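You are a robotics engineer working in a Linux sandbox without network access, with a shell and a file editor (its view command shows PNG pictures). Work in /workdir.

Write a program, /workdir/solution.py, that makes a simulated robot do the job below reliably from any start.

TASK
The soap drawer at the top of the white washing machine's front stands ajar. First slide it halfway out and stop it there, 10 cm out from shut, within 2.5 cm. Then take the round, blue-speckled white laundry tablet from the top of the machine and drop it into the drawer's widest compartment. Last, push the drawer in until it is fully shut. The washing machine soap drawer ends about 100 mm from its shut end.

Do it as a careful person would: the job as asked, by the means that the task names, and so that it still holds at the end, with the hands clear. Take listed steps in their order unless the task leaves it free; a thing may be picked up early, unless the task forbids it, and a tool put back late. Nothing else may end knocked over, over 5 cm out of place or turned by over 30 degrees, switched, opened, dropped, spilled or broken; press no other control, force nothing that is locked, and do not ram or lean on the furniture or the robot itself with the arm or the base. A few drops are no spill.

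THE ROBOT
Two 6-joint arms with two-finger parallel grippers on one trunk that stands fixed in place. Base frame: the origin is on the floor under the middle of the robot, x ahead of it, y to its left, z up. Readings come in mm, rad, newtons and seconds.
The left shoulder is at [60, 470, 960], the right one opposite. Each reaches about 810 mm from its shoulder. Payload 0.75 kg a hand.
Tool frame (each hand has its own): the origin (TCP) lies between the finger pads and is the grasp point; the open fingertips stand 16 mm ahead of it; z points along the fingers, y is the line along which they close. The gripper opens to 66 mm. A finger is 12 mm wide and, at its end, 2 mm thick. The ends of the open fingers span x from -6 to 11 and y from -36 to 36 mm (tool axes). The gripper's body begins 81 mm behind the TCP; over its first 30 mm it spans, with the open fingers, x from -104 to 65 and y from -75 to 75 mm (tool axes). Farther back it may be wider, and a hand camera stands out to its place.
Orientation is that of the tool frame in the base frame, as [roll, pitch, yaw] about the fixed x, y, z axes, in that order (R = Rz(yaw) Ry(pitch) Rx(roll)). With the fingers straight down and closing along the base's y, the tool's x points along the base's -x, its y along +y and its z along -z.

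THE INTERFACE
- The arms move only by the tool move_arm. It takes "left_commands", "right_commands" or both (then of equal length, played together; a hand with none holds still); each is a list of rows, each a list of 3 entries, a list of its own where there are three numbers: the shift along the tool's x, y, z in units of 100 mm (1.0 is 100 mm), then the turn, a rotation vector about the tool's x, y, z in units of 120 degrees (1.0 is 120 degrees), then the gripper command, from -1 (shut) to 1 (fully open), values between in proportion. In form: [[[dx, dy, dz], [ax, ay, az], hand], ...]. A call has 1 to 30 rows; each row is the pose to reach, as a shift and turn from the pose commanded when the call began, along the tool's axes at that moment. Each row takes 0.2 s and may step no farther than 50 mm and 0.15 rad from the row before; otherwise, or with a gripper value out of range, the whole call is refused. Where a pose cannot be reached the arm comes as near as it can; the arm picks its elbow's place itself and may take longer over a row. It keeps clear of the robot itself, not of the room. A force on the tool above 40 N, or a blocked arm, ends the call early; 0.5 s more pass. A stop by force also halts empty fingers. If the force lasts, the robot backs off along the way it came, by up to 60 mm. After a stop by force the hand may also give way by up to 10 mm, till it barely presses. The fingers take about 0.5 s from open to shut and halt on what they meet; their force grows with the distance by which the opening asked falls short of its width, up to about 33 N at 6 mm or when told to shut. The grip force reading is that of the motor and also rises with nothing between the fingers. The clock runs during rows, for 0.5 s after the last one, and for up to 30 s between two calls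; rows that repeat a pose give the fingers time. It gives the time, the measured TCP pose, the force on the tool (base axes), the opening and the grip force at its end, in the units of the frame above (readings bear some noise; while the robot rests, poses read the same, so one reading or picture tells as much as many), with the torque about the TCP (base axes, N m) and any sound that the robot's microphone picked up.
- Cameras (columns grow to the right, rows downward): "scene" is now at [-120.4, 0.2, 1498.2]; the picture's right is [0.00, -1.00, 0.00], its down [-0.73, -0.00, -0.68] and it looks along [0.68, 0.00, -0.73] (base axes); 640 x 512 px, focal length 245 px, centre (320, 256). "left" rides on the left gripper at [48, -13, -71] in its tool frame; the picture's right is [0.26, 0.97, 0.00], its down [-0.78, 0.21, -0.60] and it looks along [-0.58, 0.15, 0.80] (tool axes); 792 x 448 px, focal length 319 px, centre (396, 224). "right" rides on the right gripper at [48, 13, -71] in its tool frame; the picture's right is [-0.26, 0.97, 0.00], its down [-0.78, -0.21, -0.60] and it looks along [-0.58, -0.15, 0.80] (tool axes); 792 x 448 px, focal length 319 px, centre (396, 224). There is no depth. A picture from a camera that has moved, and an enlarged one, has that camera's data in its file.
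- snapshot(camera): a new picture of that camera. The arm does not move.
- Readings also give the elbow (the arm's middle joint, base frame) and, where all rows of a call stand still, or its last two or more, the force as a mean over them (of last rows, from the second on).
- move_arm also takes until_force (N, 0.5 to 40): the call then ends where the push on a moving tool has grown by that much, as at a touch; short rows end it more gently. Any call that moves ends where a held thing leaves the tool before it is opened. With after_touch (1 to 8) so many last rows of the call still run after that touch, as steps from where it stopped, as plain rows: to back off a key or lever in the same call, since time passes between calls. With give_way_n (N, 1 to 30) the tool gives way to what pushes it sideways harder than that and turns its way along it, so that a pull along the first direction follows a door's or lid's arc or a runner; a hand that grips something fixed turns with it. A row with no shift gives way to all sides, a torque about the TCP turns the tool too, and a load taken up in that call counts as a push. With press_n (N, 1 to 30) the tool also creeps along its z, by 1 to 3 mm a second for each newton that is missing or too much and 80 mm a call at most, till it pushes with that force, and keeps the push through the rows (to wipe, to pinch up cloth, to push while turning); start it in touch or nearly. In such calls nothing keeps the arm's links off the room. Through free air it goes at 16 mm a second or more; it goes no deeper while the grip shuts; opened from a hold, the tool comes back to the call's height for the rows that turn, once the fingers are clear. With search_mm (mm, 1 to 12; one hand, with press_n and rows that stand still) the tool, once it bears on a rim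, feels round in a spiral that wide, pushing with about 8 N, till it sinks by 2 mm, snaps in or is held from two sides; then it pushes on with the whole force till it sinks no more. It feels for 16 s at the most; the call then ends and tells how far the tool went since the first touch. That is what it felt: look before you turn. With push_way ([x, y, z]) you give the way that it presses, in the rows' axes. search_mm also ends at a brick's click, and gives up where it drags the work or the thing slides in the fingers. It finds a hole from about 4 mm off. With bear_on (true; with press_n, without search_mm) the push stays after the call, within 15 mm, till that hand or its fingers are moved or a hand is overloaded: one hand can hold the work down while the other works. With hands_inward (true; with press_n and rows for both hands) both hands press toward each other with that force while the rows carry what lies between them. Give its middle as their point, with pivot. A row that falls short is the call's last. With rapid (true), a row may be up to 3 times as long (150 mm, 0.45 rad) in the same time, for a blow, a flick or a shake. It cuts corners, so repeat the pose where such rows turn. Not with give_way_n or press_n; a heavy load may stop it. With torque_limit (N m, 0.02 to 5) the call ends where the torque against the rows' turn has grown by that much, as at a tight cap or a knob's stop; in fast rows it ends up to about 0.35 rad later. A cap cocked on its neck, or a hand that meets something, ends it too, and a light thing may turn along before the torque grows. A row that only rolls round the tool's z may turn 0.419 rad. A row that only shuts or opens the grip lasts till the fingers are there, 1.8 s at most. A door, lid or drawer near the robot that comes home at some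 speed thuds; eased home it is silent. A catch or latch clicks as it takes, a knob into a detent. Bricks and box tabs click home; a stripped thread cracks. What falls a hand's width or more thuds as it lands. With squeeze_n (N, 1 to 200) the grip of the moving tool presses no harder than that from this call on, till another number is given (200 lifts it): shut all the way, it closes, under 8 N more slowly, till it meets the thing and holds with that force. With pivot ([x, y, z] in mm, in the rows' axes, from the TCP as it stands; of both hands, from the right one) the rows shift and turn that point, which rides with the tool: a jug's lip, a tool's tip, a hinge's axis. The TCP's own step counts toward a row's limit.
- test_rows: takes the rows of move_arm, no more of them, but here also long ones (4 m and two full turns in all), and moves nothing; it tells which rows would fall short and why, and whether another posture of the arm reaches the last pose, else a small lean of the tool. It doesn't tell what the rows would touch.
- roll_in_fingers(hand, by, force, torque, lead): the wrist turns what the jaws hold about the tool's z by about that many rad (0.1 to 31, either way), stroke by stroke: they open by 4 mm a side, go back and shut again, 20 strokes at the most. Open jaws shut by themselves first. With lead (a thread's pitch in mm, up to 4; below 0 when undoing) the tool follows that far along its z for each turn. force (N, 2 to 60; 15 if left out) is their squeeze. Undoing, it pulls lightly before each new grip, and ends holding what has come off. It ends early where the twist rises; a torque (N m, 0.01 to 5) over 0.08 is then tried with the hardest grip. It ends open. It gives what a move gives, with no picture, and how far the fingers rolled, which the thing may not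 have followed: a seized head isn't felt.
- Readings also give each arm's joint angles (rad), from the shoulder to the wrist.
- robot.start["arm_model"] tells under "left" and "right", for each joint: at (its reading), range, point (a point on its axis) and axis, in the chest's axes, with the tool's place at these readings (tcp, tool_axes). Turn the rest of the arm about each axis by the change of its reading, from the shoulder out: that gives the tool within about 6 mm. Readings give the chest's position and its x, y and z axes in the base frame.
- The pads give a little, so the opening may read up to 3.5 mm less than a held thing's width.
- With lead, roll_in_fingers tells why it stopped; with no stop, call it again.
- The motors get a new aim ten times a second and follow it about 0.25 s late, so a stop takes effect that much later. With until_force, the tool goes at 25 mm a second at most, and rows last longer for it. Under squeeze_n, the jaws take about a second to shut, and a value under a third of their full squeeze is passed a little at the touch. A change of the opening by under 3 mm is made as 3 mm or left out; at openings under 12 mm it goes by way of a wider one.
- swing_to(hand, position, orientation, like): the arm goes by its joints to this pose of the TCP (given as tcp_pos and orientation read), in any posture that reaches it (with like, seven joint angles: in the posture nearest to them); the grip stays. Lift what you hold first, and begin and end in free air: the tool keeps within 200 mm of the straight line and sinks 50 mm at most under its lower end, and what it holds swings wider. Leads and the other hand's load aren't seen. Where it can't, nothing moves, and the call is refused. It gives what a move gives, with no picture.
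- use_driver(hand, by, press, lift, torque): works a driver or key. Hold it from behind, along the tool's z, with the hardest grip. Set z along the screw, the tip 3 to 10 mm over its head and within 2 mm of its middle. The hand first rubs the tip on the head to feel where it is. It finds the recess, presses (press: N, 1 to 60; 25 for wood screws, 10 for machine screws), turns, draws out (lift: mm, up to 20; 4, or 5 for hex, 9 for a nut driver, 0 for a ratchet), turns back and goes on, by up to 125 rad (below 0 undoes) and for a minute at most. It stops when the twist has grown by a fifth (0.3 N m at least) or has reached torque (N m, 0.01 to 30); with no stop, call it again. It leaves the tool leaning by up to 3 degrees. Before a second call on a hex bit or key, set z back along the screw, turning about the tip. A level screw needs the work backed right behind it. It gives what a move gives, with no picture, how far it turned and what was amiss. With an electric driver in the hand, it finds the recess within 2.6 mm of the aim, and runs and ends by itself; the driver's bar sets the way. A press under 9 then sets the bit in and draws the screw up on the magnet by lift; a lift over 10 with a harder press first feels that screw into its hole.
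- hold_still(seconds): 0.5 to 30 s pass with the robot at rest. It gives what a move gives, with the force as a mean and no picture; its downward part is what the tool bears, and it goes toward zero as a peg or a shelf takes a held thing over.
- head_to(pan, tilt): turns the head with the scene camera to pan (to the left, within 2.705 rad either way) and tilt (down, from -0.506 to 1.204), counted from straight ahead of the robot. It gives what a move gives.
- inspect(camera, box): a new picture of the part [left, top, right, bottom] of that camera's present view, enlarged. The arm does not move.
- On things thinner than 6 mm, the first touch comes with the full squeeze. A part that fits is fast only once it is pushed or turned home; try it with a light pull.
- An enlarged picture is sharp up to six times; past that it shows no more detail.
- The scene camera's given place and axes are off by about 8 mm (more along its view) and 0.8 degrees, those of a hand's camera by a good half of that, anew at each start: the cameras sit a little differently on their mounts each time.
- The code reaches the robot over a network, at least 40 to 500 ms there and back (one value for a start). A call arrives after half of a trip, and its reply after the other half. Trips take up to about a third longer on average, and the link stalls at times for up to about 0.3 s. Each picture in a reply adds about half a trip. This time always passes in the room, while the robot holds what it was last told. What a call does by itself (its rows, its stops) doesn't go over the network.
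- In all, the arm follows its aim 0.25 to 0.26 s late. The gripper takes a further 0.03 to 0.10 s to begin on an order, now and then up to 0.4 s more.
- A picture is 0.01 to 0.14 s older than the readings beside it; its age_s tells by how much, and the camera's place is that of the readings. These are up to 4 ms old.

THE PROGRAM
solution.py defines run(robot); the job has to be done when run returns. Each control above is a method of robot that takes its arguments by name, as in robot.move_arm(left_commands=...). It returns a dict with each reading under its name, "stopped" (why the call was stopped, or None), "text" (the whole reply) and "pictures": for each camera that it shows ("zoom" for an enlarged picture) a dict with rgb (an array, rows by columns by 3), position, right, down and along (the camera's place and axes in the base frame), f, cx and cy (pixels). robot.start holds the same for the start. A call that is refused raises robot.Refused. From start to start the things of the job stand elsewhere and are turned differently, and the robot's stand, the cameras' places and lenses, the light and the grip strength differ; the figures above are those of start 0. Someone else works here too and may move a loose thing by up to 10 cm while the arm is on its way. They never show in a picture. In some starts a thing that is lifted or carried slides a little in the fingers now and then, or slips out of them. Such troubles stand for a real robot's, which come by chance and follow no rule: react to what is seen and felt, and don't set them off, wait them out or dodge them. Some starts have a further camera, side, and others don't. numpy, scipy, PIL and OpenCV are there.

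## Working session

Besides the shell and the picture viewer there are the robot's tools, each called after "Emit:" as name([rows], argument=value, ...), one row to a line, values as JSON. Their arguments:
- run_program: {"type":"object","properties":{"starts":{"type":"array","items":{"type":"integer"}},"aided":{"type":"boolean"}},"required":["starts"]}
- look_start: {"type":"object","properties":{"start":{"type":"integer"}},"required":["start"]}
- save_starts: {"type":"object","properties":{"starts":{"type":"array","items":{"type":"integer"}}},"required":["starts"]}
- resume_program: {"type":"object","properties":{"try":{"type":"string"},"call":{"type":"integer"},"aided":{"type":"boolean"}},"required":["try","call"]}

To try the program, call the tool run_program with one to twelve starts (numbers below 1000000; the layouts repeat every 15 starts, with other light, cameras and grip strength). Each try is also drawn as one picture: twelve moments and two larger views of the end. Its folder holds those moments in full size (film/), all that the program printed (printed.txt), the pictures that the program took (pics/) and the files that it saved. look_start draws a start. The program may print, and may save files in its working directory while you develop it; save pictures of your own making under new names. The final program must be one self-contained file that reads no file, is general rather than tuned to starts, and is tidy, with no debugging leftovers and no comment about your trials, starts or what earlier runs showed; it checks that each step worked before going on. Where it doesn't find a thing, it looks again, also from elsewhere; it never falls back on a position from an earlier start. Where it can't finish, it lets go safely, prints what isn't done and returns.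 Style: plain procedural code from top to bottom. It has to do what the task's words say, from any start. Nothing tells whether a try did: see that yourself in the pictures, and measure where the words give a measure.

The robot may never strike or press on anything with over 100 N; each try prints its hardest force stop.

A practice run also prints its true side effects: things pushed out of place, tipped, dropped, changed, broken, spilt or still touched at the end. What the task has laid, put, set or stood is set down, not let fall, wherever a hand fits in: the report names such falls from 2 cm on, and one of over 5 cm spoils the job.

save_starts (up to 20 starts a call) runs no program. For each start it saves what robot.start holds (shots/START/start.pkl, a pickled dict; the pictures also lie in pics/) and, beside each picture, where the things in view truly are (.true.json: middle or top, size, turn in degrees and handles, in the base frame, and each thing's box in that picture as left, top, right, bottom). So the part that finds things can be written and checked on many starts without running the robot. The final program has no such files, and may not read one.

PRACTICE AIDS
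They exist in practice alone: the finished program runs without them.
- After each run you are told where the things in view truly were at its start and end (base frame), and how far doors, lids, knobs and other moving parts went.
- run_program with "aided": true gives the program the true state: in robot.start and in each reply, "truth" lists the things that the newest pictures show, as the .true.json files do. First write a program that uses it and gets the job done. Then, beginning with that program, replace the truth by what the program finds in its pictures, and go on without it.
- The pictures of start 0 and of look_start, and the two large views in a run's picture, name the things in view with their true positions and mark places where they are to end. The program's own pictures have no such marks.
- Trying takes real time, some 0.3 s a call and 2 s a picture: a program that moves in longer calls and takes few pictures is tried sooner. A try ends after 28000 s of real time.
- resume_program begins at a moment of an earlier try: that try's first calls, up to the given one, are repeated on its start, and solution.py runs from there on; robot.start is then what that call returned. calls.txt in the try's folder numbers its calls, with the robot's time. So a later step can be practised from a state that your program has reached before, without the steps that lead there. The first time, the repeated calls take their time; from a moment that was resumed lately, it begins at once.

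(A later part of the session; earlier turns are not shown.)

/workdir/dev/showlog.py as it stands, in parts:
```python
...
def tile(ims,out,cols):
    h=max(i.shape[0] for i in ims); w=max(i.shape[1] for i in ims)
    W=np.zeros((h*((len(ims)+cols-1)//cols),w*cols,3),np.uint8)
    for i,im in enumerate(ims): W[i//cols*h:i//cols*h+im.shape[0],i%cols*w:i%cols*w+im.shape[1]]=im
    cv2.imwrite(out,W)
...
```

```bash
cd /workdir && sed -n 420,820p dev/src.py; cat dev/tail.py; cat dev/build.py
```

```text
# ---------------------------------------------------------------- looking

def zoom(job, view, middle, half_width):
    """An enlarged part of the head's view round a place, in the frame that `view` is in."""
    size = np.array(view["rgb"].shape[1::-1])
    half = np.minimum(half_width * view["f"] / ((middle - view["eye"]) @ view["axes"][:, 2]) * size / size[0], size / 2)
    centre = np.clip(project(view, middle), half, size - half)
    picture = job.robot.inspect(camera="scene", box=[int(v) for v in (*(centre - half), *(centre + half))])
    return dict(view_of(picture["pictures"]["zoom"]), eye=view["eye"], axes=view["axes"])


def locate_machine(job):
    """Find the machine in the head's view, turning the head if need be, and set up its frame."""
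    pivot = np.array([0, -200, TOP])
    for pan, tilt in ((-0.15, 0.8), (0.1, 0.7), (-0.5, 0.7), (0.5, 0.7)):
        job.reading = job.robot.head_to(pan=pan, tilt=tilt)
        whole = view_of(job.robot.snapshot(camera="scene")["pictures"]["scene"])
        ahead = back_project(whole, whole["centre"], 2, TOP)
        wide = zoom(job, whole, ahead, 700)
        found = picture_edges(wide)
        fits = [fit_machine(seen_from(wide, ahead * [1, 1, 0] + [x, y, 0], np.eye(3)), found, 40, pivot,
                            [45, 45, 5, 0.01, 0.01, 0.1, 8], 60, 20)
                for x, y in itertools.product(range(-250, 101, 110), range(-50, 651, 100))]
        best = max(fits, key=lambda fit: fit.score)
        close = zoom(job, dict(whole, eye=best.view["eye"], axes=best.view["axes"]), np.array([120, -300, TOP]), 420)
        fit = fit_machine(close, picture_edges(close), best.opening, pivot, [8, 8, 8, 0.012, 0.012, 0.012, 8], 60, 10)
        if fit.quality > 0.55:
            job.scene = dict(whole, eye=fit.view["eye"], axes=fit.view["axes"])
            yaw = bearing(whole["axes"] @ job.scene["axes"].T @ X)
            job.axes = Rotation.from_euler("z", yaw, degrees=True).as_matrix()
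            job.origin = back_project(whole, project(job.scene, pivot), 2, TOP) - job.axes @ pivot
            return
    raise RuntimeError("the washing machine was not found")


def measure_drawer(job):
    """How far the drawer stands out, as the head sees it."""
    for half_width in (190, 260, 150):
        middle = np.array([-30, DRAWER_MIDDLE, RIM])
        view = zoom(job, job.scene, middle, half_width)
        found = picture_edges(view)
        best = max((fit_machine(view, found, opening, middle, [1, 1, 1, 0.003, 0.003, 0.003, 6], 8, 8)
                    for opening in range(0, 201, 10)), key=lambda fit: fit.score)
        if best.quality > 0.4:
            job.opening = best.opening
            return job.opening
    raise RuntimeError("the drawer could not be made out")


def survey_top(job):
    """The tablet on the machine's top (None if the head sees none) and the bottles there."""
    view = zoom(job, job.scene, np.array([150, -300, TOP + 40]), 430)
    bottles = find_bottles(view)
    covered = np.zeros(view["rgb"].shape[:2], np.uint8)
    for _ in range(3):
        place = find_tablet(view, covered > 0, SLAB[0], SLAB[1], TOP, 1).centre
        close = zoom(job, job.scene, place, 150)
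        tablet = find_tablet(close, False, place - 30, place + 30, TOP, 1)
        if tablet.sure:
            return tablet, bottles
        cv2.circle(covered, project(view, place).astype(int).tolist(), 25, 1, -1)
    return None, bottles


def hand_view(job, hand):
    """A picture from a hand's camera, in the machine's frame, and the pixels that the fingers cover.

    The fingers in the picture tell how the camera really sits on the hand.
    """
    view = seen_from(view_of(job.robot.snapshot(camera=hand)["pictures"][hand]), *read_pose(job, hand))
    width = grip_width(job, hand)
    if width > 40 and (hand not in job.mount or job.mount[hand].quality < 0.8):
        fit = match(view, picture_edges(view, contrast=0.05), finger_edges(view["eye"], width), view["eye"],
                    [4, 4, 4, 0.006, 0.006, 0.006, 1], 400, 20, 5)
        job.mount[hand] = max(fit, job.mount.get(hand, fit), key=lambda mount: mount.quality)
    if hand in job.mount:
        view = dict(view, eye=job.mount[hand].view["eye"], axes=job.mount[hand].view["axes"])
    parts = [(part + Y * width / 2) * [1, side, 1]
             for side in (-1, 1) for part in (FINGER, np.vstack([FINGER[3:], KNUCKLE]))]
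    if holding(job, hand):
        parts.append(np.array(list(itertools.product((-20, 20), (-18, 18), (-14, 6)))))
    covered = np.zeros(view["rgb"].shape[:2], np.uint8)
    for part in parts:
        cv2.fillConvexPoly(covered, cv2.convexHull(project(view, part).astype(np.int32)), 1)
    tip, axes = pose(job, hand)
    view = dict(view, eye=tip + axes @ view["eye"], axes=axes @ view["axes"])
    return view, cv2.dilate(covered, np.ones((11, 11))) > 0


def locate_hand(job, hand, doubt):
    """Correct a hand's readings by the machine's edges in its camera; tells whether they fitted.

    `doubt` is how far the fingertips may be from where they are thought to be.
    """
    view, covered = hand_view(job, hand)
    tip = pose(job, hand)[0]
    fit = fit_machine(view, picture_edges(view, covered), job.opening, tip,
                      [doubt, doubt, doubt / 2, doubt / 250, doubt / 250, doubt / 250, 1], 1000, 2 * doubt)
    if fit.quality < 0.42:
        return False
    turn = fit.view["axes"] @ view["axes"].T
    job.shift[hand] = job.shift[hand] + fit.view["eye"] + turn @ (tip - view["eye"]) - tip
    job.turn[hand] = turn @ job.turn[hand]
    return True


def look_from(job, hand, tip, axes, doubt):
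    """Go to a pose over the drawer and locate the hand there, or from close by."""
    for aside in ([0, 0, 0], [-20, 15, 20], [-10, -25, 35]):
        if not move(job, hand, tip + aside, axes, step=25, hold=1):
            return False
        if locate_hand(job, hand, doubt):
            return True
        doubt = 12
    return False


def look_for_tablet(job, hand, near):
    """The tablet on the top near a place, as a hand sees it; its size corrects the hand's height."""
    tablet = find_tablet(*hand_view(job, hand), np.maximum(near - 130, SLAB[0] - 30),
                         np.minimum(near + 130, SLAB[1] + 30), TOP, 7)
    if not tablet.sure:
        return None
    error = Z * (TOP + tablet.height - tablet.centre[2])
    job.shift[hand] = job.shift[hand] + error
    tablet.centre += error
    return tablet


# ---------------------------------------------------------------- the drawer

def pull_drawer(job, target):
    """Put one finger behind the drawer's front and draw it out to the target."""
    hand = nearer_hand(job, np.array([0, WIDEST, TOP]))
    axes = tilted(0, 20, -90 if hand == "left" else 90)
    if look_from(job, hand, np.array([-15 - job.opening, DRAWER_MIDDLE, TOP + 80]), tilted(0, 14, 0), 12):
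        job.grip[hand] = 45
        back = PANEL[1, 0] - job.opening
        entry = np.array([back + min(11.5, -back / 2), WIDEST, TOP + 14])
        axes = within_reach(shoulder(job, hand), entry + 30 * Z, axes)
        to_rear_finger = axes[:, 1] * np.sign(axes[0, 1]) * (job.grip[hand] / 2 + 1)
        hover = entry - to_rear_finger
        if look_from(job, hand, hover + 35 * Z, axes, 6):
            move(job, hand, hover + 10 * Z)
            settle(job, hand, hover + 6 * Z)
            locate_hand(job, hand, 3)
            settle(job, hand, hover + 3 * Z, (1.5, 4, 6))
            lower(job, hand, hover - Z * (entry[2] - RIM + 5))
            if (pose(job, hand)[0] + to_rear_finger)[2] < PANEL[1, 2] - 8:
                nudge(job, hand, np.array([-min(30, (target - job.opening) / 2), 0, 12]), step=6)
                for _ in range(5):
                    tip, axes = pose(job, hand)
                    finger = tip + to_rear_finger
                    touch = finger + axes[:, 2] * (PANEL[1, 2] - 2 - finger[2]) / axes[2, 2]
                    missing = target - (PANEL[1, 0] - touch[0])
                    if missing < 2 or not nudge(job, hand, -X * min(missing, 40), step=6):
                        break
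                nudge(job, hand, 8 * X)
    withdraw(job, hand)


def push_drawer(job, target):
    """Push on the drawer's front until it stands at the target; at 0, until its catch clicks."""
    hand = nearer_hand(job, np.array([0, DRAWER_MIDDLE, TOP]))
    start = np.array([PANEL[0, 0] - job.opening - 28, DRAWER_MIDDLE, 803])
    end = np.array([PANEL[0, 0] - target + FINGER[0, 0], DRAWER_MIDDLE, 803])
    if look_from(job, hand, start + [15, 0, 120], tilted(0, 12, 0), 10):
        job.grip[hand] = 20
        move(job, hand, start + 55 * Z)
        settle(job, hand, start + 45 * Z, (3, 5, 10))
        lower(job, hand, start)
        if pose(job, hand)[0][2] < PANEL[1, 2] - 12:
            # The tool leans further on the way, so that the fingers stay clear of the top's edge.
            free = nudge(job, hand, X * ((end - pose(job, hand)[0])[0] - 25), tilted(0, 30, 0))
            for _ in range(25):
                left = end - pose(job, hand)[0]
                if not free or "click" in job.reading["text"] or left[0] < (2 if target else -8):
                    break
                free = nudge(job, hand, np.array([np.clip(left[0] - 6, 3, 10), 0, np.clip(left[2], -2, 2)]), step=5)
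            nudge(job, hand, np.array([-30, 0, 20]))
    withdraw(job, hand)


def bring_drawer_to(job, target, tolerance):
    for _ in range(5):
        if abs(measure_drawer(job) - target) <= tolerance:
            return
        (pull_drawer if job.opening < target else push_drawer)(job, target)
    if abs(measure_drawer(job) - target) > tolerance:
        raise RuntimeError(f"the drawer stays {job.opening:.0f} mm out")


# ---------------------------------------------------------------- the tablet

def holding(job, hand):
    return job.grip[hand] == 0 and TABLET_HEIGHT - 5 < grip_width(job, hand) < 2 * TABLET_RADIUS + 5


def carry_path(tablet):
    """Low over the top and away from its edges, to the spot just behind the widest compartment."""
    height = TOP + 38
    return [np.array([tablet[0], tablet[1], height]), np.array([max(tablet[0], 55), min(tablet[1], -55), height]),
            np.array([45, WIDEST, height])]


def approach_path(tablet, axes):
    """From in front of the machine to where the camera has the tablet in good view."""
    look = tablet - 75 * axes[:, 2] + 10 * Z
    return [look - 160 * unit(axes[:, 2] * [1, 1, 0]) + 50 * Z, look]


def plan_grasp(job, tablet, bottles):
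    """The hand and tool axes that reach the tablet with little lean and keep clear of the bottles."""
    plans = []
    for hand, swing, lean in itertools.product(HANDS, range(-60, 61, 15), range(10, 49, 3)):
        base = shoulder(job, hand)
        heading = bearing(tablet - base) + swing
        axes = tilted(heading, lean, heading)
        if within_reach(base, tablet + 10 * Z, axes) is not axes:
            continue
        corners = approach_path(tablet, axes) + [tablet] + carry_path(tablet)
        tips = np.vstack([np.linspace(a, b, 5) for a, b in zip(corners, corners[1:])])
        forearm = np.linspace(base, tablet - WRIST_TO_TIP * axes[:, 2], 30)
        room = min(distance_to_boxes(tips[:, None] + hand_points(FULLY_OPEN) @ axes.T, bottles),
                   distance_to_boxes(forearm, bottles) - 45)
        at_drawer = within_reach(base, corners[-1], axes)
        cost = lean + 0.15 * abs(swing) + 2 * max(0, 45 - room) + (70 if at_drawer is None else lean_of(at_drawer)) / 2
        if room > 8:
            plans.append((cost, hand, axes))
    if not plans:
        raise RuntimeError("no hand can get at the tablet")
    return min(plans, key=lambda plan: plan[0])[1:]


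def pick_tablet(job, hand, axes, tablet):
    """Close in on the tablet, looking again at each stage, and grip it; tells whether it is held."""
    for place in approach_path(tablet.centre, axes):
        if not move(job, hand, place, axes):
            return False
    planned, distance = tablet.centre, 70
    for _ in range(8):
        seen = look_for_tablet(job, hand, tablet.centre)
        if seen is None or np.linalg.norm(seen.centre - planned) > 40:
            return False
        tablet = seen
        grasp = tablet.centre + axes[:, 2] * 3.5 / -axes[2, 2]
        ahead = (grasp - pose(job, hand)[0]) @ axes
        if distance == 0:
            if abs(ahead[0]) < 6 and abs(ahead[1]) < 10 and ahead[2] < 7:
                set_grip(job, hand, 0, hold=5, squeeze_n=15)
                return holding(job, hand)
            rise(job, hand, TOP + 30)
            distance = 70
        elif distance < 70 and np.linalg.norm(ahead[:2]) < 9:
            lower(job, hand, grasp)
            distance = 0
        else:
            distance = 32 / -axes[2, 2]
            hover = grasp - axes[:, 2] * distance
            move(job, hand, hover + 6 * Z, step=15)
            settle(job, hand, hover, (2.5, 2.5, 5))
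    return False


def release_pose(job, hand):
    """Where the open fingers, just under the rim of the widest compartment, have the most room."""
    middle = np.array([(PANEL[1, 0] - job.opening) / 2, WIDEST, RIM - 7])
    axes = within_reach(shoulder(job, hand), middle + 70 * Z, tilted(0, 6, 0))
    walls = [np.array([[-200, y - 1.5, TRAY_FLOOR], [200, y + 1.5, RIM]]) for y in WALLS[:2]]
    boxes = [SLAB, PANEL - job.opening * X, *walls]
    points = np.vstack([hand_points(grip_width(job, hand) + 9) @ axes.T, (TABLET_RADIUS + 4) * np.vstack([X, -X, Y, -Y])])
    places = [middle + [x, y, 0] for x, y in itertools.product(range(-16, 17, 2), range(-12, 13, 2))]
    room = [distance_to_boxes(np.vstack([points, points + 25 * Z]) + place, boxes) - 0.1 * np.linalg.norm(place - middle)
            for place in places]
    return places[np.argmax(room)], axes


def set_down(job, hand):
    """Lower what the hand holds onto what is under it, and let go."""
    lower(job, hand, pose(job, hand)[0] * [1, 1, 0] + Z * (TOP + 4))
    set_grip(job, hand, FULLY_OPEN, hold=2)


def deliver_tablet(job, hand):
    """Carry the held tablet into the widest compartment and let it go; tells whether it got there.

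    A hand that cannot reach the drawer sets the tablet down nearer to it, for the other hand.
    """
    path = carry_path(pose(job, hand)[0])
    at_drawer = within_reach(shoulder(job, hand), path[-1], pose(job, hand)[1])
    handing_over = at_drawer is None or lean_of(at_drawer) > 52
    if handing_over:
        path[-1] = np.array([45, (shoulder(job, "left")[1] + shoulder(job, "right")[1]) / 2, path[-1][2]])
    for place in path:
        if not (move(job, hand, place, step=15) and holding(job, hand)):
            return False
    if handing_over:
        return False
    place, axes = release_pose(job, hand)
    over = place * [1, 1, 0] + Z * (TOP + 38)
    for _ in range(3):
        if not (look_from(job, hand, over, axes, 12) and holding(job, hand)):
            return False
        if not (settle(job, hand, over - 18 * Z, (2, 2, 8)) and holding(job, hand)):
            return False
        locate_hand(job, hand, 3)
        if not (lower(job, hand, place) and holding(job, hand)):
            return False
        off = np.abs(pose(job, hand)[0] - place)
        if off[0] < 12 and off[1] < 12 and off[2] < 8:
            set_grip(job, hand, grip_width(job, hand) + 9, hold=2)
            return True
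        rise(job, hand, TOP + 10)
    return False


def let_go(job, hand):
    """End a hold safely: on the top, where the tablet can be picked up again."""
    if holding(job, hand) and pose(job, hand)[0][0] < 30:
        rise(job, hand, TOP + 10)
        move(job, hand, np.array([45, aimed_at(job, hand)[1], TOP + 38]), step=15)
    if holding(job, hand):
        set_down(job, hand)


def tablet_in_drawer(job, hand):
    """Whether a hand's camera finds the tablet on the floor of the widest compartment."""
    low, high = np.array([PANEL[1, 0] - job.opening + 15, WALLS[1] + 15]), np.array([60, WALLS[0] - 15])
    middle = np.array([(PANEL[1, 0] - job.opening) / 2, WIDEST, TOP + 60])
    for aside, heading in (([10, 0, 0], 0), ([0, 0, 0], -90 if hand == "left" else 90), ([-35, 0, 0], 0)):
        if look_from(job, hand, middle + aside, tilted(0, 0, heading), 6):
            if find_tablet(*hand_view(job, hand), low, high, TRAY_FLOOR, 4).sure:
                return True
    return False


def load_tablet(job):
    """Move the tablet from the top into the drawer, starting over if it is missed or slips."""
    for _ in range(10):
        tablet, bottles = survey_top(job)
        if tablet is None:
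            break
        hand, axes = plan_grasp(job, tablet.centre, bottles)
        delivered = pick_tablet(job, hand, axes, tablet) and deliver_tablet(job, hand)
        let_go(job, hand)
        withdraw(job, hand)
        if not delivered:
            bring_drawer_to(job, HALFWAY, 15)
    else:
        raise RuntimeError("the tablet could not be carried to the drawer")
    hand = nearer_hand(job, np.array([0, WIDEST, TOP]))
    seen = tablet_in_drawer(job, hand)
    withdraw(job, hand)
    if not seen:
        print("Not confirmed: the tablet has left the top, but is not to be seen in the drawer.")


# ---------------------------------------------------------------- the job

def run(robot):
    start = robot.start
    job = SimpleNamespace(robot=robot, reading=start, origin=np.zeros(3), axes=np.eye(3), scene=None, opening=None,
                          mount={}, aim={}, grip={}, shift={}, turn={}, shoulder={})
    for hand in HANDS:
        job.aim[hand], job.grip[hand] = read_pose(job, hand), FULLY_OPEN
        job.shift[hand], job.turn[hand] = np.zeros(3), np.eye(3)
        job.shoulder[hand] = np.add(start["chest position"], start["arm_model"][hand]["point"][1])
    to_do = ["slide the drawer halfway out", "drop the tablet into it", "shut it"]
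    try:
        for hand in HANDS:
            park(job, hand)
        locate_machine(job)
        bring_drawer_to(job, HALFWAY, 12)
        to_do.pop(0)
        load_tablet(job)
        to_do.pop(0)
        bring_drawer_to(job, 0, 2)
        print("Done.")
    except (RuntimeError, robot.Refused) as trouble:
        print(f"Not done: {', '.join(to_do)} ({trouble}).")
        for hand in HANDS:
            try:
                let_go(job, hand)
                withdraw(job, hand)
            except (RuntimeError, robot.Refused) as trouble:
                print(f"The {hand} arm stays where it is ({trouble}).")


# ======== debug tail
import pickle, sys, time, traceback
_run = run
_LOG = []
_T = [None]
def _f(x):
    if isinstance(x, np.ndarray): return str(x.round(1).tolist()) if x.size < 5 else 'lean%.0f' % lean_of(x) if x.shape == (3, 3) else '..'
    if isinstance(x, SimpleNamespace): return '{' + ' '.join(f'{k}={_f(v)}' for k, v in vars(x).items() if k in ('centre', 'score', 'quality', 'sure', 'opening', 'height')) + '}'
    if isinstance(x, (float, np.floating)): return '%.2f' % x
    if isinstance(x, (tuple, list)): return '(' + ' '.join(_f(v) for v in x) + ')'
    if isinstance(x, dict): return ''
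    return str(x)
def _wrap(name):
    f = globals()[name]
    def g(*a, **k):
        r = f(*a, **k)
        s = f'{name} {_f([v for v in a if not isinstance(v, SimpleNamespace)]) if name not in ("find_tablet",) else ""} -> {_f(r)}'
        if a and isinstance(a[0], SimpleNamespace) and hasattr(a[0], 'robot'):
            job = a[0]; s = f'[{len(_LOG)}] ' + s
            if len(a) > 1 and isinstance(a[1], str):
                h = a[1]; p = pose(job, h)[0]
                s += f' tip={_f(p)} off={_f(p - aimed_at(job, h))} w={grip_width(job, h)}'
                if name in ('locate_hand', 'look_for_tablet'): s += f' shift={_f(job.shift[h])} turn={_f(np.degrees(Rotation.from_matrix(job.turn[h]).as_rotvec()))} q={_Q[0]:.2f} mq={job.mount[h].quality if h in job.mount else 0:.2f}'
                if name == 'command': s = '    ' + s + f' F={job.reading[h + "_ft_force"]} {job.reading["stopped"] or ""} ' + ' '.join(l for l in job.reading['text'].split('\n') if l.startswith('heard'))
            if name in ('locate_machine',): s += f' O={_f(job.origin)} yaw={bearing(job.axes[:, 0]):.1f} q={_Q[0]:.2f}'
        print(s, file=_T[0])
        return r
    globals()[name] = g
_Q = [0]
_FITS = []
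_fm = fit_machine
def fit_machine(*a):
    r = _fm(*a); _Q[0] = r.quality
    _FITS.append((len(_LOG), r.view['eye'], r.view['axes'], r.opening, r.score, r.quality)); return r
for _n in 'command locate_machine measure_drawer survey_top find_tablet locate_hand look_for_tablet lower settle plan_grasp pick_tablet deliver_tablet release_pose tablet_in_drawer pull_drawer push_drawer'.split(): _wrap(_n)
class _Proxy:
    def __init__(s, r): s.r = r; s.start = r.start; s.Refused = r.Refused
    def __getattr__(s, n):
        def g(**k):
            r = getattr(s.r, n)(**k); _LOG.append((n, k, r)); return r
        return g
def run(robot):
    _T[0] = open('trace.txt', 'w', buffering=1); t = time.process_time()
    try: _run(_Proxy(robot))
    except Exception: traceback.print_exc(file=sys.stdout)
    finally:
        print('cpu', round(time.process_time() - t), 'calls', len(_LOG), file=_T[0])
        pickle.dump((robot.start, _LOG, _FITS), open('calls.pkl', 'wb'))
import sys
s=open('/workdir/dev/src.py').read()
if len(sys.argv)>1: s+=open('/workdir/dev/tail.py').read()
open('/workdir/solution.py','w').write(s)
```

```bash
cd /workdir && ls runs/008_start0 runs/008_start0/pics | head -80; grep -v "command" runs/008_start9/trace.txt; grep -v "command" runs/008_start13/trace.txt
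```

```text
runs/008_start0:
calls.pkl
calls.txt
film
film.png
pics
printed.txt
solution.py
trace.txt

runs/008_start0/pics:
000_left.json
000_left.png
000_right.json
000_right.png
000_scene.json
000_scene.png
005_scene.json
005_scene.png
006_zoom.json
006_zoom.png
007_zoom.json
007_zoom.png
008_zoom.json
008_zoom.png
011_left.json
011_left.png
013_left.json
013_left.png
016_left.json
016_left.png
034_zoom.json
034_zoom.png
035_zoom.json
035_zoom.png
036_zoom.json
036_zoom.png
040_right.json
040_right.png
043_right.json
043_right.png
049_right.json
049_right.png
057_right.json
057_right.png
060_right.json
060_right.png
079_zoom.json
079_zoom.png
080_zoom.json
080_zoom.png
[6] locate_machine () -> None O=[433.0, 143.4, 0.0] yaw=-0.1 q=0.73
[7] measure_drawer () -> 39.99
[9] locate_hand (left 12) -> True tip=[-52.2, -109.3, 932.2] off=[-0.9, -0.1, 1.9] w=66.0 shift=[3.7, 1.5, 0.3] turn=[5.1, -2.9, 4.0] q=0.65 mq=0.90
[11] locate_hand (left 6) -> True tip=[-36.8, -69.5, 874.9] off=[-0.7, -0.4, -14.0] w=45.0 shift=[1.7, 2.2, -1.7] turn=[4.8, -3.0, 2.3] q=0.59 mq=0.90
[13] settle (left [-34.1, -69.8, 862.0]) -> True tip=[-33.4, -70.2, 864.2] off=[1.4, -3.2, 7.2] w=45.0
[14] locate_hand (left 3) -> True tip=[-33.6, -70.4, 863.2] off=[1.4, -3.2, 7.2] w=45.0 shift=[1.5, 2.0, -2.8] turn=[4.6, -3.1, 1.9] q=0.55 mq=0.90
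[14] settle (left [-34.1, -69.8, 859.0] (1.50 4 6)) -> True tip=[-33.6, -70.4, 863.2] off=[1.4, -3.2, 7.2] w=45.0
[20] lower (left [-34.1, -69.8, 802.0]) -> True tip=[-34.1, -69.9, 801.4] off=[2.8, -1.1, 5.4] w=45.0
[25] pull_drawer (100.00) -> None
[26] measure_drawer () -> 98.63
find_tablet  -> {centre=[167.5, -69.3, 858.9] height=9.00 score=0.54 sure=True}
find_tablet  -> {centre=[169.3, -66.8, 858.8] height=9.00 score=0.68 sure=True}
[28] survey_top () -> ({centre=[169.3, -66.8, 858.8] height=9.00 score=0.68 sure=True} (..))
[28] plan_grasp ([169.3, -66.8, 858.8] (..)) -> (left lean28)
find_tablet  -> {centre=[180.3, -62.5, 868.1] height=9.00 score=0.73 sure=True}
[31] look_for_tablet (left [169.3, -66.8, 858.8]) -> {centre=[180.3, -62.5, 859.0] height=9.00 score=0.73 sure=True} tip=[139.6, -43.5, 927.0] off=[-1.2, 2.6, 1.1] w=66.0 shift=[1.5, 2.0, -11.9] turn=[4.6, -3.1, 1.9] q=0.37 mq=0.90
[32] settle (left [168.0, -53.6, 887.5] (2.50 2.50 5)) -> True tip=[166.2, -54.3, 892.3] off=[-1.9, -0.7, -1.2] w=66.0
find_tablet  -> {centre=[177.3, -61.5, 858.1] height=9.00 score=0.73 sure=True}
[33] look_for_tablet (left [180.3, -62.5, 859.0]) -> {centre=[177.3, -61.5, 859.0] height=9.00 score=0.73 sure=True} tip=[166.2, -54.3, 893.2] off=[-1.9, -0.7, -1.2] w=66.0 shift=[1.5, 2.0, -11.0] turn=[4.6, -3.1, 1.9] q=0.37 mq=0.90
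[38] lower (left [178.8, -62.6, 855.5]) -> True tip=[179.0, -61.9, 854.4] off=[0.0, -0.9, 4.4] w=66.0
find_tablet  -> {centre=[175.1, -59.8, 858.9] height=9.00 score=0.81 sure=True}
[39] look_for_tablet (left [177.3, -61.5, 859.0]) -> {centre=[175.1, -59.8, 859.0] height=9.00 score=0.81 sure=True} tip=[179.0, -61.9, 854.5] off=[0.0, -0.9, 4.4] w=66.0 shift=[1.5, 2.0, -10.9] turn=[4.6, -3.1, 1.9] q=0.37 mq=0.90
[40] pick_tablet (left lean28) -> True tip=[181.7, -58.3, 853.6] off=[2.7, 2.7, 3.4] w=34.3
[43] release_pose (left) -> ([-41.1, -69.8, 808.0] lean6) tip=[45.5, -68.6, 872.4] off=[0.5, 1.2, -15.6] w=34.1
[45] locate_hand (left 12) -> True tip=[-41.0, -63.2, 896.2] off=[1.1, 2.9, 0.9] w=34.1 shift=[0.5, 5.6, -3.6] turn=[5.3, -1.4, 2.7] q=0.77 mq=0.90
[49] settle (left [-41.1, -69.8, 870.0] (2 2 8)) -> True tip=[-41.8, -70.3, 866.0] off=[1.0, -1.6, 2.5] w=34.1
[50] locate_hand (left 3) -> True tip=[-42.9, -70.5, 866.2] off=[1.0, -1.6, 2.5] w=34.1 shift=[-0.6, 5.4, -3.4] turn=[5.5, -1.3, 2.5] q=0.82 mq=0.90
[57] lower (left [-41.1, -69.8, 808.0]) -> True tip=[-41.0, -68.8, 806.3] off=[1.6, -0.4, 5.9] w=34.1
[58] deliver_tablet (left) -> True tip=[-41.3, -68.7, 805.1] off=[1.4, -0.3, 4.7] w=43.2
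find_tablet  -> {centre=[353.5, -10.7, 859.0] height=9.00 score=0.50 sure=False}
find_tablet  -> {centre=[353.2, -13.5, 859.0] height=9.00 score=0.52 sure=False}
find_tablet  -> {centre=[473.3, -7.2, 859.0] height=9.00 score=0.43 sure=False}
find_tablet  -> {centre=[475.1, -9.4, 859.0] height=9.00 score=0.36 sure=False}
find_tablet  -> {centre=[-1.0, -572.8, 859.0] height=9.00 score=0.33 sure=False}
find_tablet  -> {centre=[10.7, -570.1, 859.0] height=9.00 score=0.27 sure=False}
[64] survey_top () -> (None (..))
[66] locate_hand (left 6) -> True tip=[-29.8, -67.0, 910.0] off=[0.8, 2.7, 0.5] w=66.0 shift=[-0.2, 5.5, -3.9] turn=[6.0, -1.5, 2.7] q=0.75 mq=0.90
find_tablet  -> {centre=[9.9, -80.3, 750.0] height=9.00 score=0.48 sure=False}
[69] locate_hand (left 6) -> True tip=[-39.2, -68.8, 899.4] off=[1.2, 0.6, -10.8] w=66.0 shift=[0.4, 5.8, -3.7] turn=[6.4, -1.3, 2.6] q=0.61 mq=0.90
find_tablet  -> {centre=[-50.2, -73.9, 760.9] height=18.00 score=0.61 sure=True}
[70] tablet_in_drawer (left) -> True tip=[-39.2, -68.8, 899.4] off=[1.2, 0.6, -10.8] w=66.0
[73] measure_drawer () -> 98.63
[75] locate_hand (left 10) -> True tip=[-111.7, -111.3, 925.5] off=[-3.0, 2.0, 2.0] w=66.0 shift=[5.3, 3.2, -3.1] turn=[5.1, -2.6, 2.9] q=0.56 mq=0.90
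[77] settle (left [-128.6, -110.7, 848.0] (3 5 10)) -> True tip=[-128.4, -112.1, 855.9] off=[0.3, -2.9, 7.9] w=20.0
[83] lower (left [-128.6, -110.7, 803.0]) -> True tip=[-127.9, -111.1, 802.2] off=[3.0, -3.0, 6.4] w=20.0
[94] push_drawer (0) -> None
[95] measure_drawer () -> 0.62
cpu 21 calls 95
[6] locate_machine () -> None O=[467.4, 192.9, 0.0] yaw=0.4 q=0.75
[7] measure_drawer () -> 40.81
[9] locate_hand (left 12) -> True tip=[-83.5, -124.5, 932.6] off=[-0.3, 2.3, 0.7] w=65.9 shift=[-27.4, -16.1, 1.9] turn=[-3.1, -3.2, 1.5] q=0.73 mq=0.92
[11] locate_hand (left 6) -> True tip=[-31.5, -73.9, 893.9] off=[0.9, -1.9, 2.9] w=45.1 shift=[-25.0, -18.3, 2.0] turn=[-2.3, -2.9, 1.7] q=0.69 mq=0.92
[13] settle (left [-34.9, -69.8, 862.0]) -> True tip=[-34.8, -70.6, 861.8] off=[1.1, -3.1, 5.8] w=45.1
[14] locate_hand (left 3) -> True tip=[-35.3, -70.5, 862.0] off=[1.1, -3.1, 5.8] w=45.1 shift=[-25.5, -18.2, 2.2] turn=[-2.6, -3.1, 1.4] q=0.61 mq=0.92
[14] settle (left [-34.9, -69.8, 859.0] (1.50 4 6)) -> True tip=[-35.3, -70.5, 862.0] off=[1.1, -3.1, 5.8] w=45.1
[20] lower (left [-34.9, -69.8, 802.0]) -> True tip=[-34.2, -70.3, 802.7] off=[2.4, -3.3, 6.5] w=45.1
[25] pull_drawer (100.00) -> None
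[26] measure_drawer () -> 101.81
find_tablet  -> {centre=[82.9, -18.9, 858.9] height=9.00 score=0.75 sure=True}
find_tablet  -> {centre=[82.9, -18.8, 859.0] height=9.00 score=0.83 sure=True}
[28] survey_top () -> ({centre=[82.9, -18.8, 859.0] height=9.00 score=0.83 sure=True} (..))
[28] plan_grasp ([82.9, -18.8, 859.0] (..)) -> (left lean10)
find_tablet  -> {centre=[80.6, -28.6, 860.3] height=9.00 score=0.87 sure=True}
[31] look_for_tablet (left [82.9, -18.8, 859.0]) -> {centre=[80.6, -28.6, 859.0] height=9.00 score=0.87 sure=True} tip=[71.2, -10.0, 942.9] off=[-0.7, 2.0, 1.4] w=65.9 shift=[-25.5, -18.2, 0.8] turn=[-2.6, -3.1, 1.4] q=0.39 mq=0.92
[33] settle (left [76.3, -26.0, 887.5] (2.50 2.50 5)) -> True tip=[76.2, -25.6, 887.7] off=[2.0, 0.6, 4.2] w=65.9
find_tablet  -> {centre=[130.5, -101.6, 851.7] height=18.00 score=0.67 sure=True}
[34] look_for_tablet (left [80.6, -28.6, 859.0]) -> {centre=[130.5, -101.6, 868.0] height=18.00 score=0.67 sure=True} tip=[76.2, -25.6, 904.0] off=[2.0, 0.6, 4.2] w=65.9 shift=[-25.5, -18.2, 17.1] turn=[-2.6, -3.1, 1.4] q=0.39 mq=0.92
[34] pick_tablet (left lean10) -> False tip=[76.2, -25.6, 904.0] off=[2.0, 0.6, 4.2] w=65.9
[37] measure_drawer () -> 101.82
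find_tablet  -> {centre=[124.9, -87.8, 859.0] height=9.00 score=0.58 sure=True}
find_tablet  -> {centre=[124.8, -89.0, 859.0] height=9.00 score=0.82 sure=True}
[39] survey_top () -> ({centre=[124.8, -89.0, 859.0] height=9.00 score=0.82 sure=True} (..))
[39] plan_grasp ([124.8, -89.0, 859.0] (..)) -> (left lean22)
find_tablet  -> {centre=[125.1, -97.5, 871.4] height=9.00 score=0.84 sure=True}
[42] look_for_tablet (left [124.8, -89.0, 859.0]) -> {centre=[125.1, -97.5, 859.0] height=9.00 score=0.84 sure=True} tip=[100.2, -70.4, 926.8] off=[-1.5, 2.6, 0.7] w=65.9 shift=[-25.5, -18.2, 4.7] turn=[-2.6, -3.1, 1.4] q=0.40 mq=0.92
[44] settle (left [115.6, -90.9, 887.5] (2.50 2.50 5)) -> True tip=[118.0, -91.5, 890.8] off=[0.4, 1.6, 2.7] w=65.9
find_tablet  -> {centre=[123.6, -94.5, 860.3] height=9.00 score=0.90 sure=True}
[45] look_for_tablet (left [125.1, -97.5, 859.0]) -> {centre=[123.6, -94.5, 859.0] height=9.00 score=0.90 sure=True} tip=[118.0, -91.5, 889.5] off=[0.4, 1.6, 2.7] w=65.9 shift=[-25.5, -18.2, 3.4] turn=[-2.6, -3.1, 1.4] q=0.40 mq=0.92
[49] lower (left [124.7, -95.3, 855.5]) -> True tip=[124.0, -95.5, 853.6] off=[-0.3, 0.4, 0.6] w=65.9
find_tablet  -> {centre=[122.8, -93.8, 858.5] height=9.00 score=0.87 sure=True}
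[50] look_for_tablet (left [123.6, -94.5, 859.0]) -> {centre=[122.8, -93.8, 859.0] height=9.00 score=0.87 sure=True} tip=[124.0, -95.5, 854.1] off=[-0.3, 0.4, 0.6] w=65.9 shift=[-25.5, -18.2, 3.9] turn=[-2.6, -3.1, 1.4] q=0.40 mq=0.92
[51] pick_tablet (left lean22) -> True tip=[125.2, -96.2, 854.1] off=[0.9, -0.3, 0.6] w=34.0
[54] release_pose (left) -> ([-42.7, -69.8, 808.0] lean6) tip=[45.5, -68.3, 870.0] off=[0.5, 1.5, -18.0] w=34.0
[56] locate_hand (left 12) -> True tip=[-40.0, -64.9, 884.2] off=[0.5, 1.5, 0.7] w=34.0 shift=[-23.3, -14.8, -0.6] turn=[-2.2, -3.4, 2.3] q=0.83 mq=0.92
[57] settle (left [-42.7, -69.8, 870.0] (2 2 8)) -> True tip=[-41.2, -70.5, 877.1] off=[2.0, 0.7, 3.6] w=34.0
[58] locate_hand (left 3) -> True tip=[-41.7, -70.5, 877.1] off=[2.0, 0.7, 3.6] w=34.0 shift=[-23.8, -14.8, -0.5] turn=[-2.2, -3.1, 2.4] q=0.80 mq=0.92
[66] lower (left [-42.7, -69.8, 808.0]) -> True tip=[-42.3, -70.3, 807.4] off=[2.2, -3.8, 5.9] w=34.0
[67] deliver_tablet (left) -> True tip=[-42.8, -69.2, 805.8] off=[1.7, -2.7, 4.3] w=42.9
find_tablet  -> {centre=[512.1, -297.8, 859.0] height=9.00 score=0.31 sure=False}
find_tablet  -> {centre=[511.3, -291.5, 859.1] height=9.00 score=0.21 sure=False}
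find_tablet  -> {centre=[263.0, -14.1, 859.0] height=9.00 score=0.28 sure=False}
find_tablet  -> {centre=[231.7, -21.9, 859.0] height=9.00 score=0.23 sure=False}
find_tablet  -> {centre=[486.3, -213.2, 868.1] height=18.00 score=0.35 sure=False}
find_tablet  -> {centre=[475.9, -210.4, 859.0] height=9.00 score=0.39 sure=False}
[73] survey_top () -> (None (..))
[75] locate_hand (left 6) -> True tip=[-32.5, -66.4, 909.3] off=[0.0, 1.9, 0.6] w=65.9 shift=[-23.6, -13.3, -1.9] turn=[-1.8, -4.0, 2.4] q=0.81 mq=0.92
find_tablet  -> {centre=[-51.6, -68.8, 750.9] height=9.00 score=0.87 sure=True}
[76] tablet_in_drawer (left) -> True tip=[-32.5, -66.4, 909.3] off=[0.0, 1.9, 0.6] w=65.9
[78] measure_drawer () -> 101.79
[80] locate_hand (left 10) -> True tip=[-120.6, -111.5, 926.1] off=[-0.7, 2.9, 0.8] w=65.9 shift=[-26.7, -17.1, 0.4] turn=[-2.8, -3.0, 1.8] q=0.69 mq=0.92
[82] settle (left [-131.8, -110.7, 848.0] (3 5 10)) -> True tip=[-130.7, -110.5, 854.1] off=[4.1, -0.9, 6.1] w=22.2
[87] lower (left [-131.8, -110.7, 803.0]) -> True tip=[-131.7, -111.4, 803.7] off=[3.3, -1.8, 5.7] w=19.2
[99] push_drawer (0) -> None
[100] measure_drawer () -> 1.14
cpu 22 calls 100
```

View /workdir/runs/008_start0/pics/079_zoom.png

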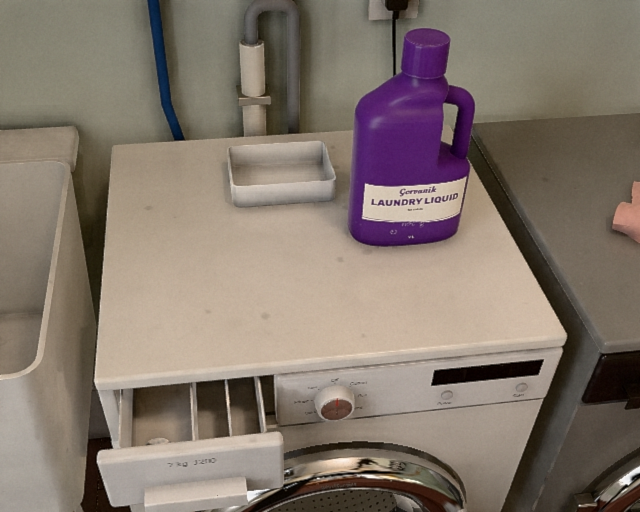

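View /workdir/runs/008_start0/pics/080_zoom.png

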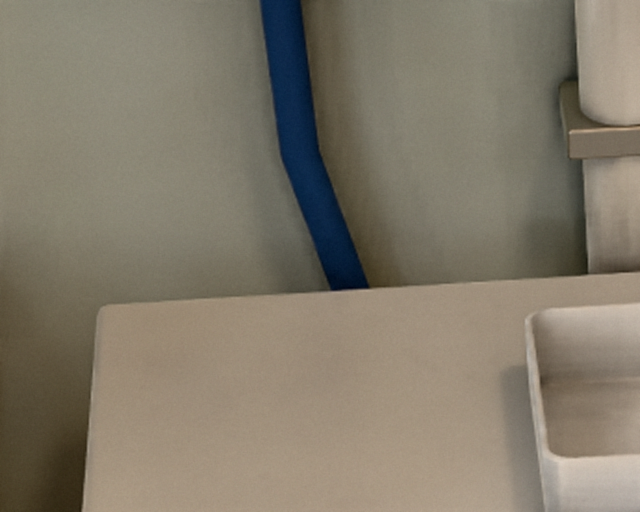

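View /workdir/runs/008_start0/pics/036_zoom.png

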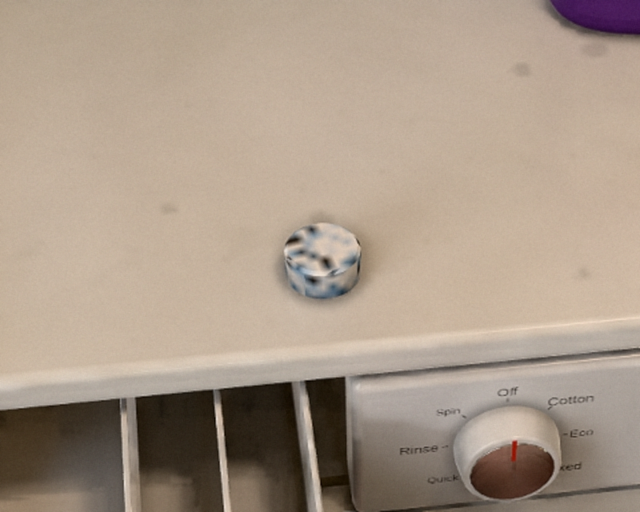

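```bash
cd /workdir && cat dev/showlog.py dev/viz.py dev/data.py; ls runs/008_start9/pics runs/008_start13/pics | grep -v json | tr '\n' ' '; ls shots | tr '\n' ' '; ls shots/3 shots/3/pics
```

```text
import sys,pickle,numpy as np,cv2
def show(run,tags,out,cols=2,k=1.0):
    O,L=pickle.load(open(run+'/log.pkl','rb')); ims=[]
    for tag,cam,r,s in L:
        if tags and not any(t==tag+':'+cam or t==tag or t==cam for t in tags): continue
        im=s['pictures'][cam]['rgb'][...,::-1].copy(); cv2.putText(im,tag+':'+cam,(5,15),0,.5,(0,255,0),1); ims.append(cv2.resize(im,None,fx=k,fy=k,interpolation=cv2.INTER_AREA))
    tile(ims,out,cols)
def tile(ims,out,cols):
    h=max(i.shape[0] for i in ims); w=max(i.shape[1] for i in ims)
    W=np.zeros((h*((len(ims)+cols-1)//cols),w*cols,3),np.uint8)
    for i,im in enumerate(ims): W[i//cols*h:i//cols*h+im.shape[0],i%cols*w:i%cols*w+im.shape[1]]=im
    cv2.imwrite(out,W)
if __name__=='__main__': show(sys.argv[1],sys.argv[5:],sys.argv[2],int(sys.argv[3]),float(sys.argv[4]))
import sys; sys.path.insert(0,'/workdir/dev')
from src import *
from showlog import tile
def overlay(v,s,edges=True,covered=None):
    im=v['rgb'][...,::-1].copy(); f=picture_edges(v,covered)
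    if edges: p=f.pixels.astype(int); im[p[:,1],p[:,0]]=(255,150,0)
    P,N,_=sample_edges(v,*machine_edges(v['eye'],s),7); q=project(v,P); d,i=f.tree.query(np.c_[q,30*N])
    for a,b,n in zip(q,i,N):
        ok=np.linalg.norm(f.pixels[b]-a)<3.5 and abs((f.pixels[b]-a)@n)<1.5 and f.normals[b]@n>.92
        cv2.circle(im,tuple(a.astype(int).tolist()),2,(0,255,0) if ok else (0,0,255),-1)
    return im
import pickle,glob,numpy as np
def logs(pat='runs/00[567]*/log.pkl'):
    for f in sorted(glob.glob(pat)):
        O,L=pickle.load(open(f,'rb'))
        if O is None: continue
        s=40
        for tag,cam,r,rep in L:
            d=[t for t in rep.get('truth',[]) if t['name']=='washing machine soap drawer']
            if d: s=d[0]['now']
            yield f.split('/')[1],np.array(O,float),s,tag,cam,r,rep
runs/008_start13/pics: 000_left.png 000_right.png 000_scene.png 000_side.png 005_scene.png 006_zoom.png 007_zoom.png 008_zoom.png 011_left.png 014_left.png 017_left.png 032_zoom.png 033_zoom.png 034_zoom.png 038_left.png 041_left.png 045_zoom.png 046_zoom.png 047_zoom.png 051_left.png 055_left.png 060_left.png 068_left.png 070_left.png 085_zoom.png 086_zoom.png 087_zoom.png 088_zoom.png 091_left.png 092_left.png 094_zoom.png 097_left.png 120_zoom.png  runs/008_start9/pics: 000_left.png 000_right.png 000_scene.png 000_side.png 005_scene.png 006_zoom.png 007_zoom.png 008_zoom.png 011_left.png 014_left.png 017_left.png 033_zoom.png 034_zoom.png 035_zoom.png 039_left.png 041_left.png 048_left.png 057_left.png 063_left.png 077_zoom.png 078_zoom.png 079_zoom.png 080_zoom.png 083_left.png 084_left.png 087_left.png 088_left.png 092_zoom.png 095_left.png 118_zoom.png 0 1 10 11 12 13 14 2 3 4 5 6 7 8 9 shots/3:
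pics
start.pkl

shots/3/pics:
000_left.json
000_left.png
000_left.true.json
000_right.json
000_right.png
000_right.true.json
000_scene.json
000_scene.png
000_scene.true.json
000_side.json
000_side.png
000_side.true.json
```

```bash
cd /workdir && python -c "
import sys; sys.path.insert(0,'dev')
from showlog import tile; import cv2
fs=['runs/008_start9/pics/084_left.png','runs/008_start9/pics/088_left.png','runs/008_start13/pics/092_left.png','runs/008_start13/pics/041_left.png']
tile([cv2.resize(cv2.imread(f),None,fx=.8,fy=.8,interpolation=cv2.INTER_AREA) for f in fs],'/tmp/a.png',2)"
```

```text
(no output)
```

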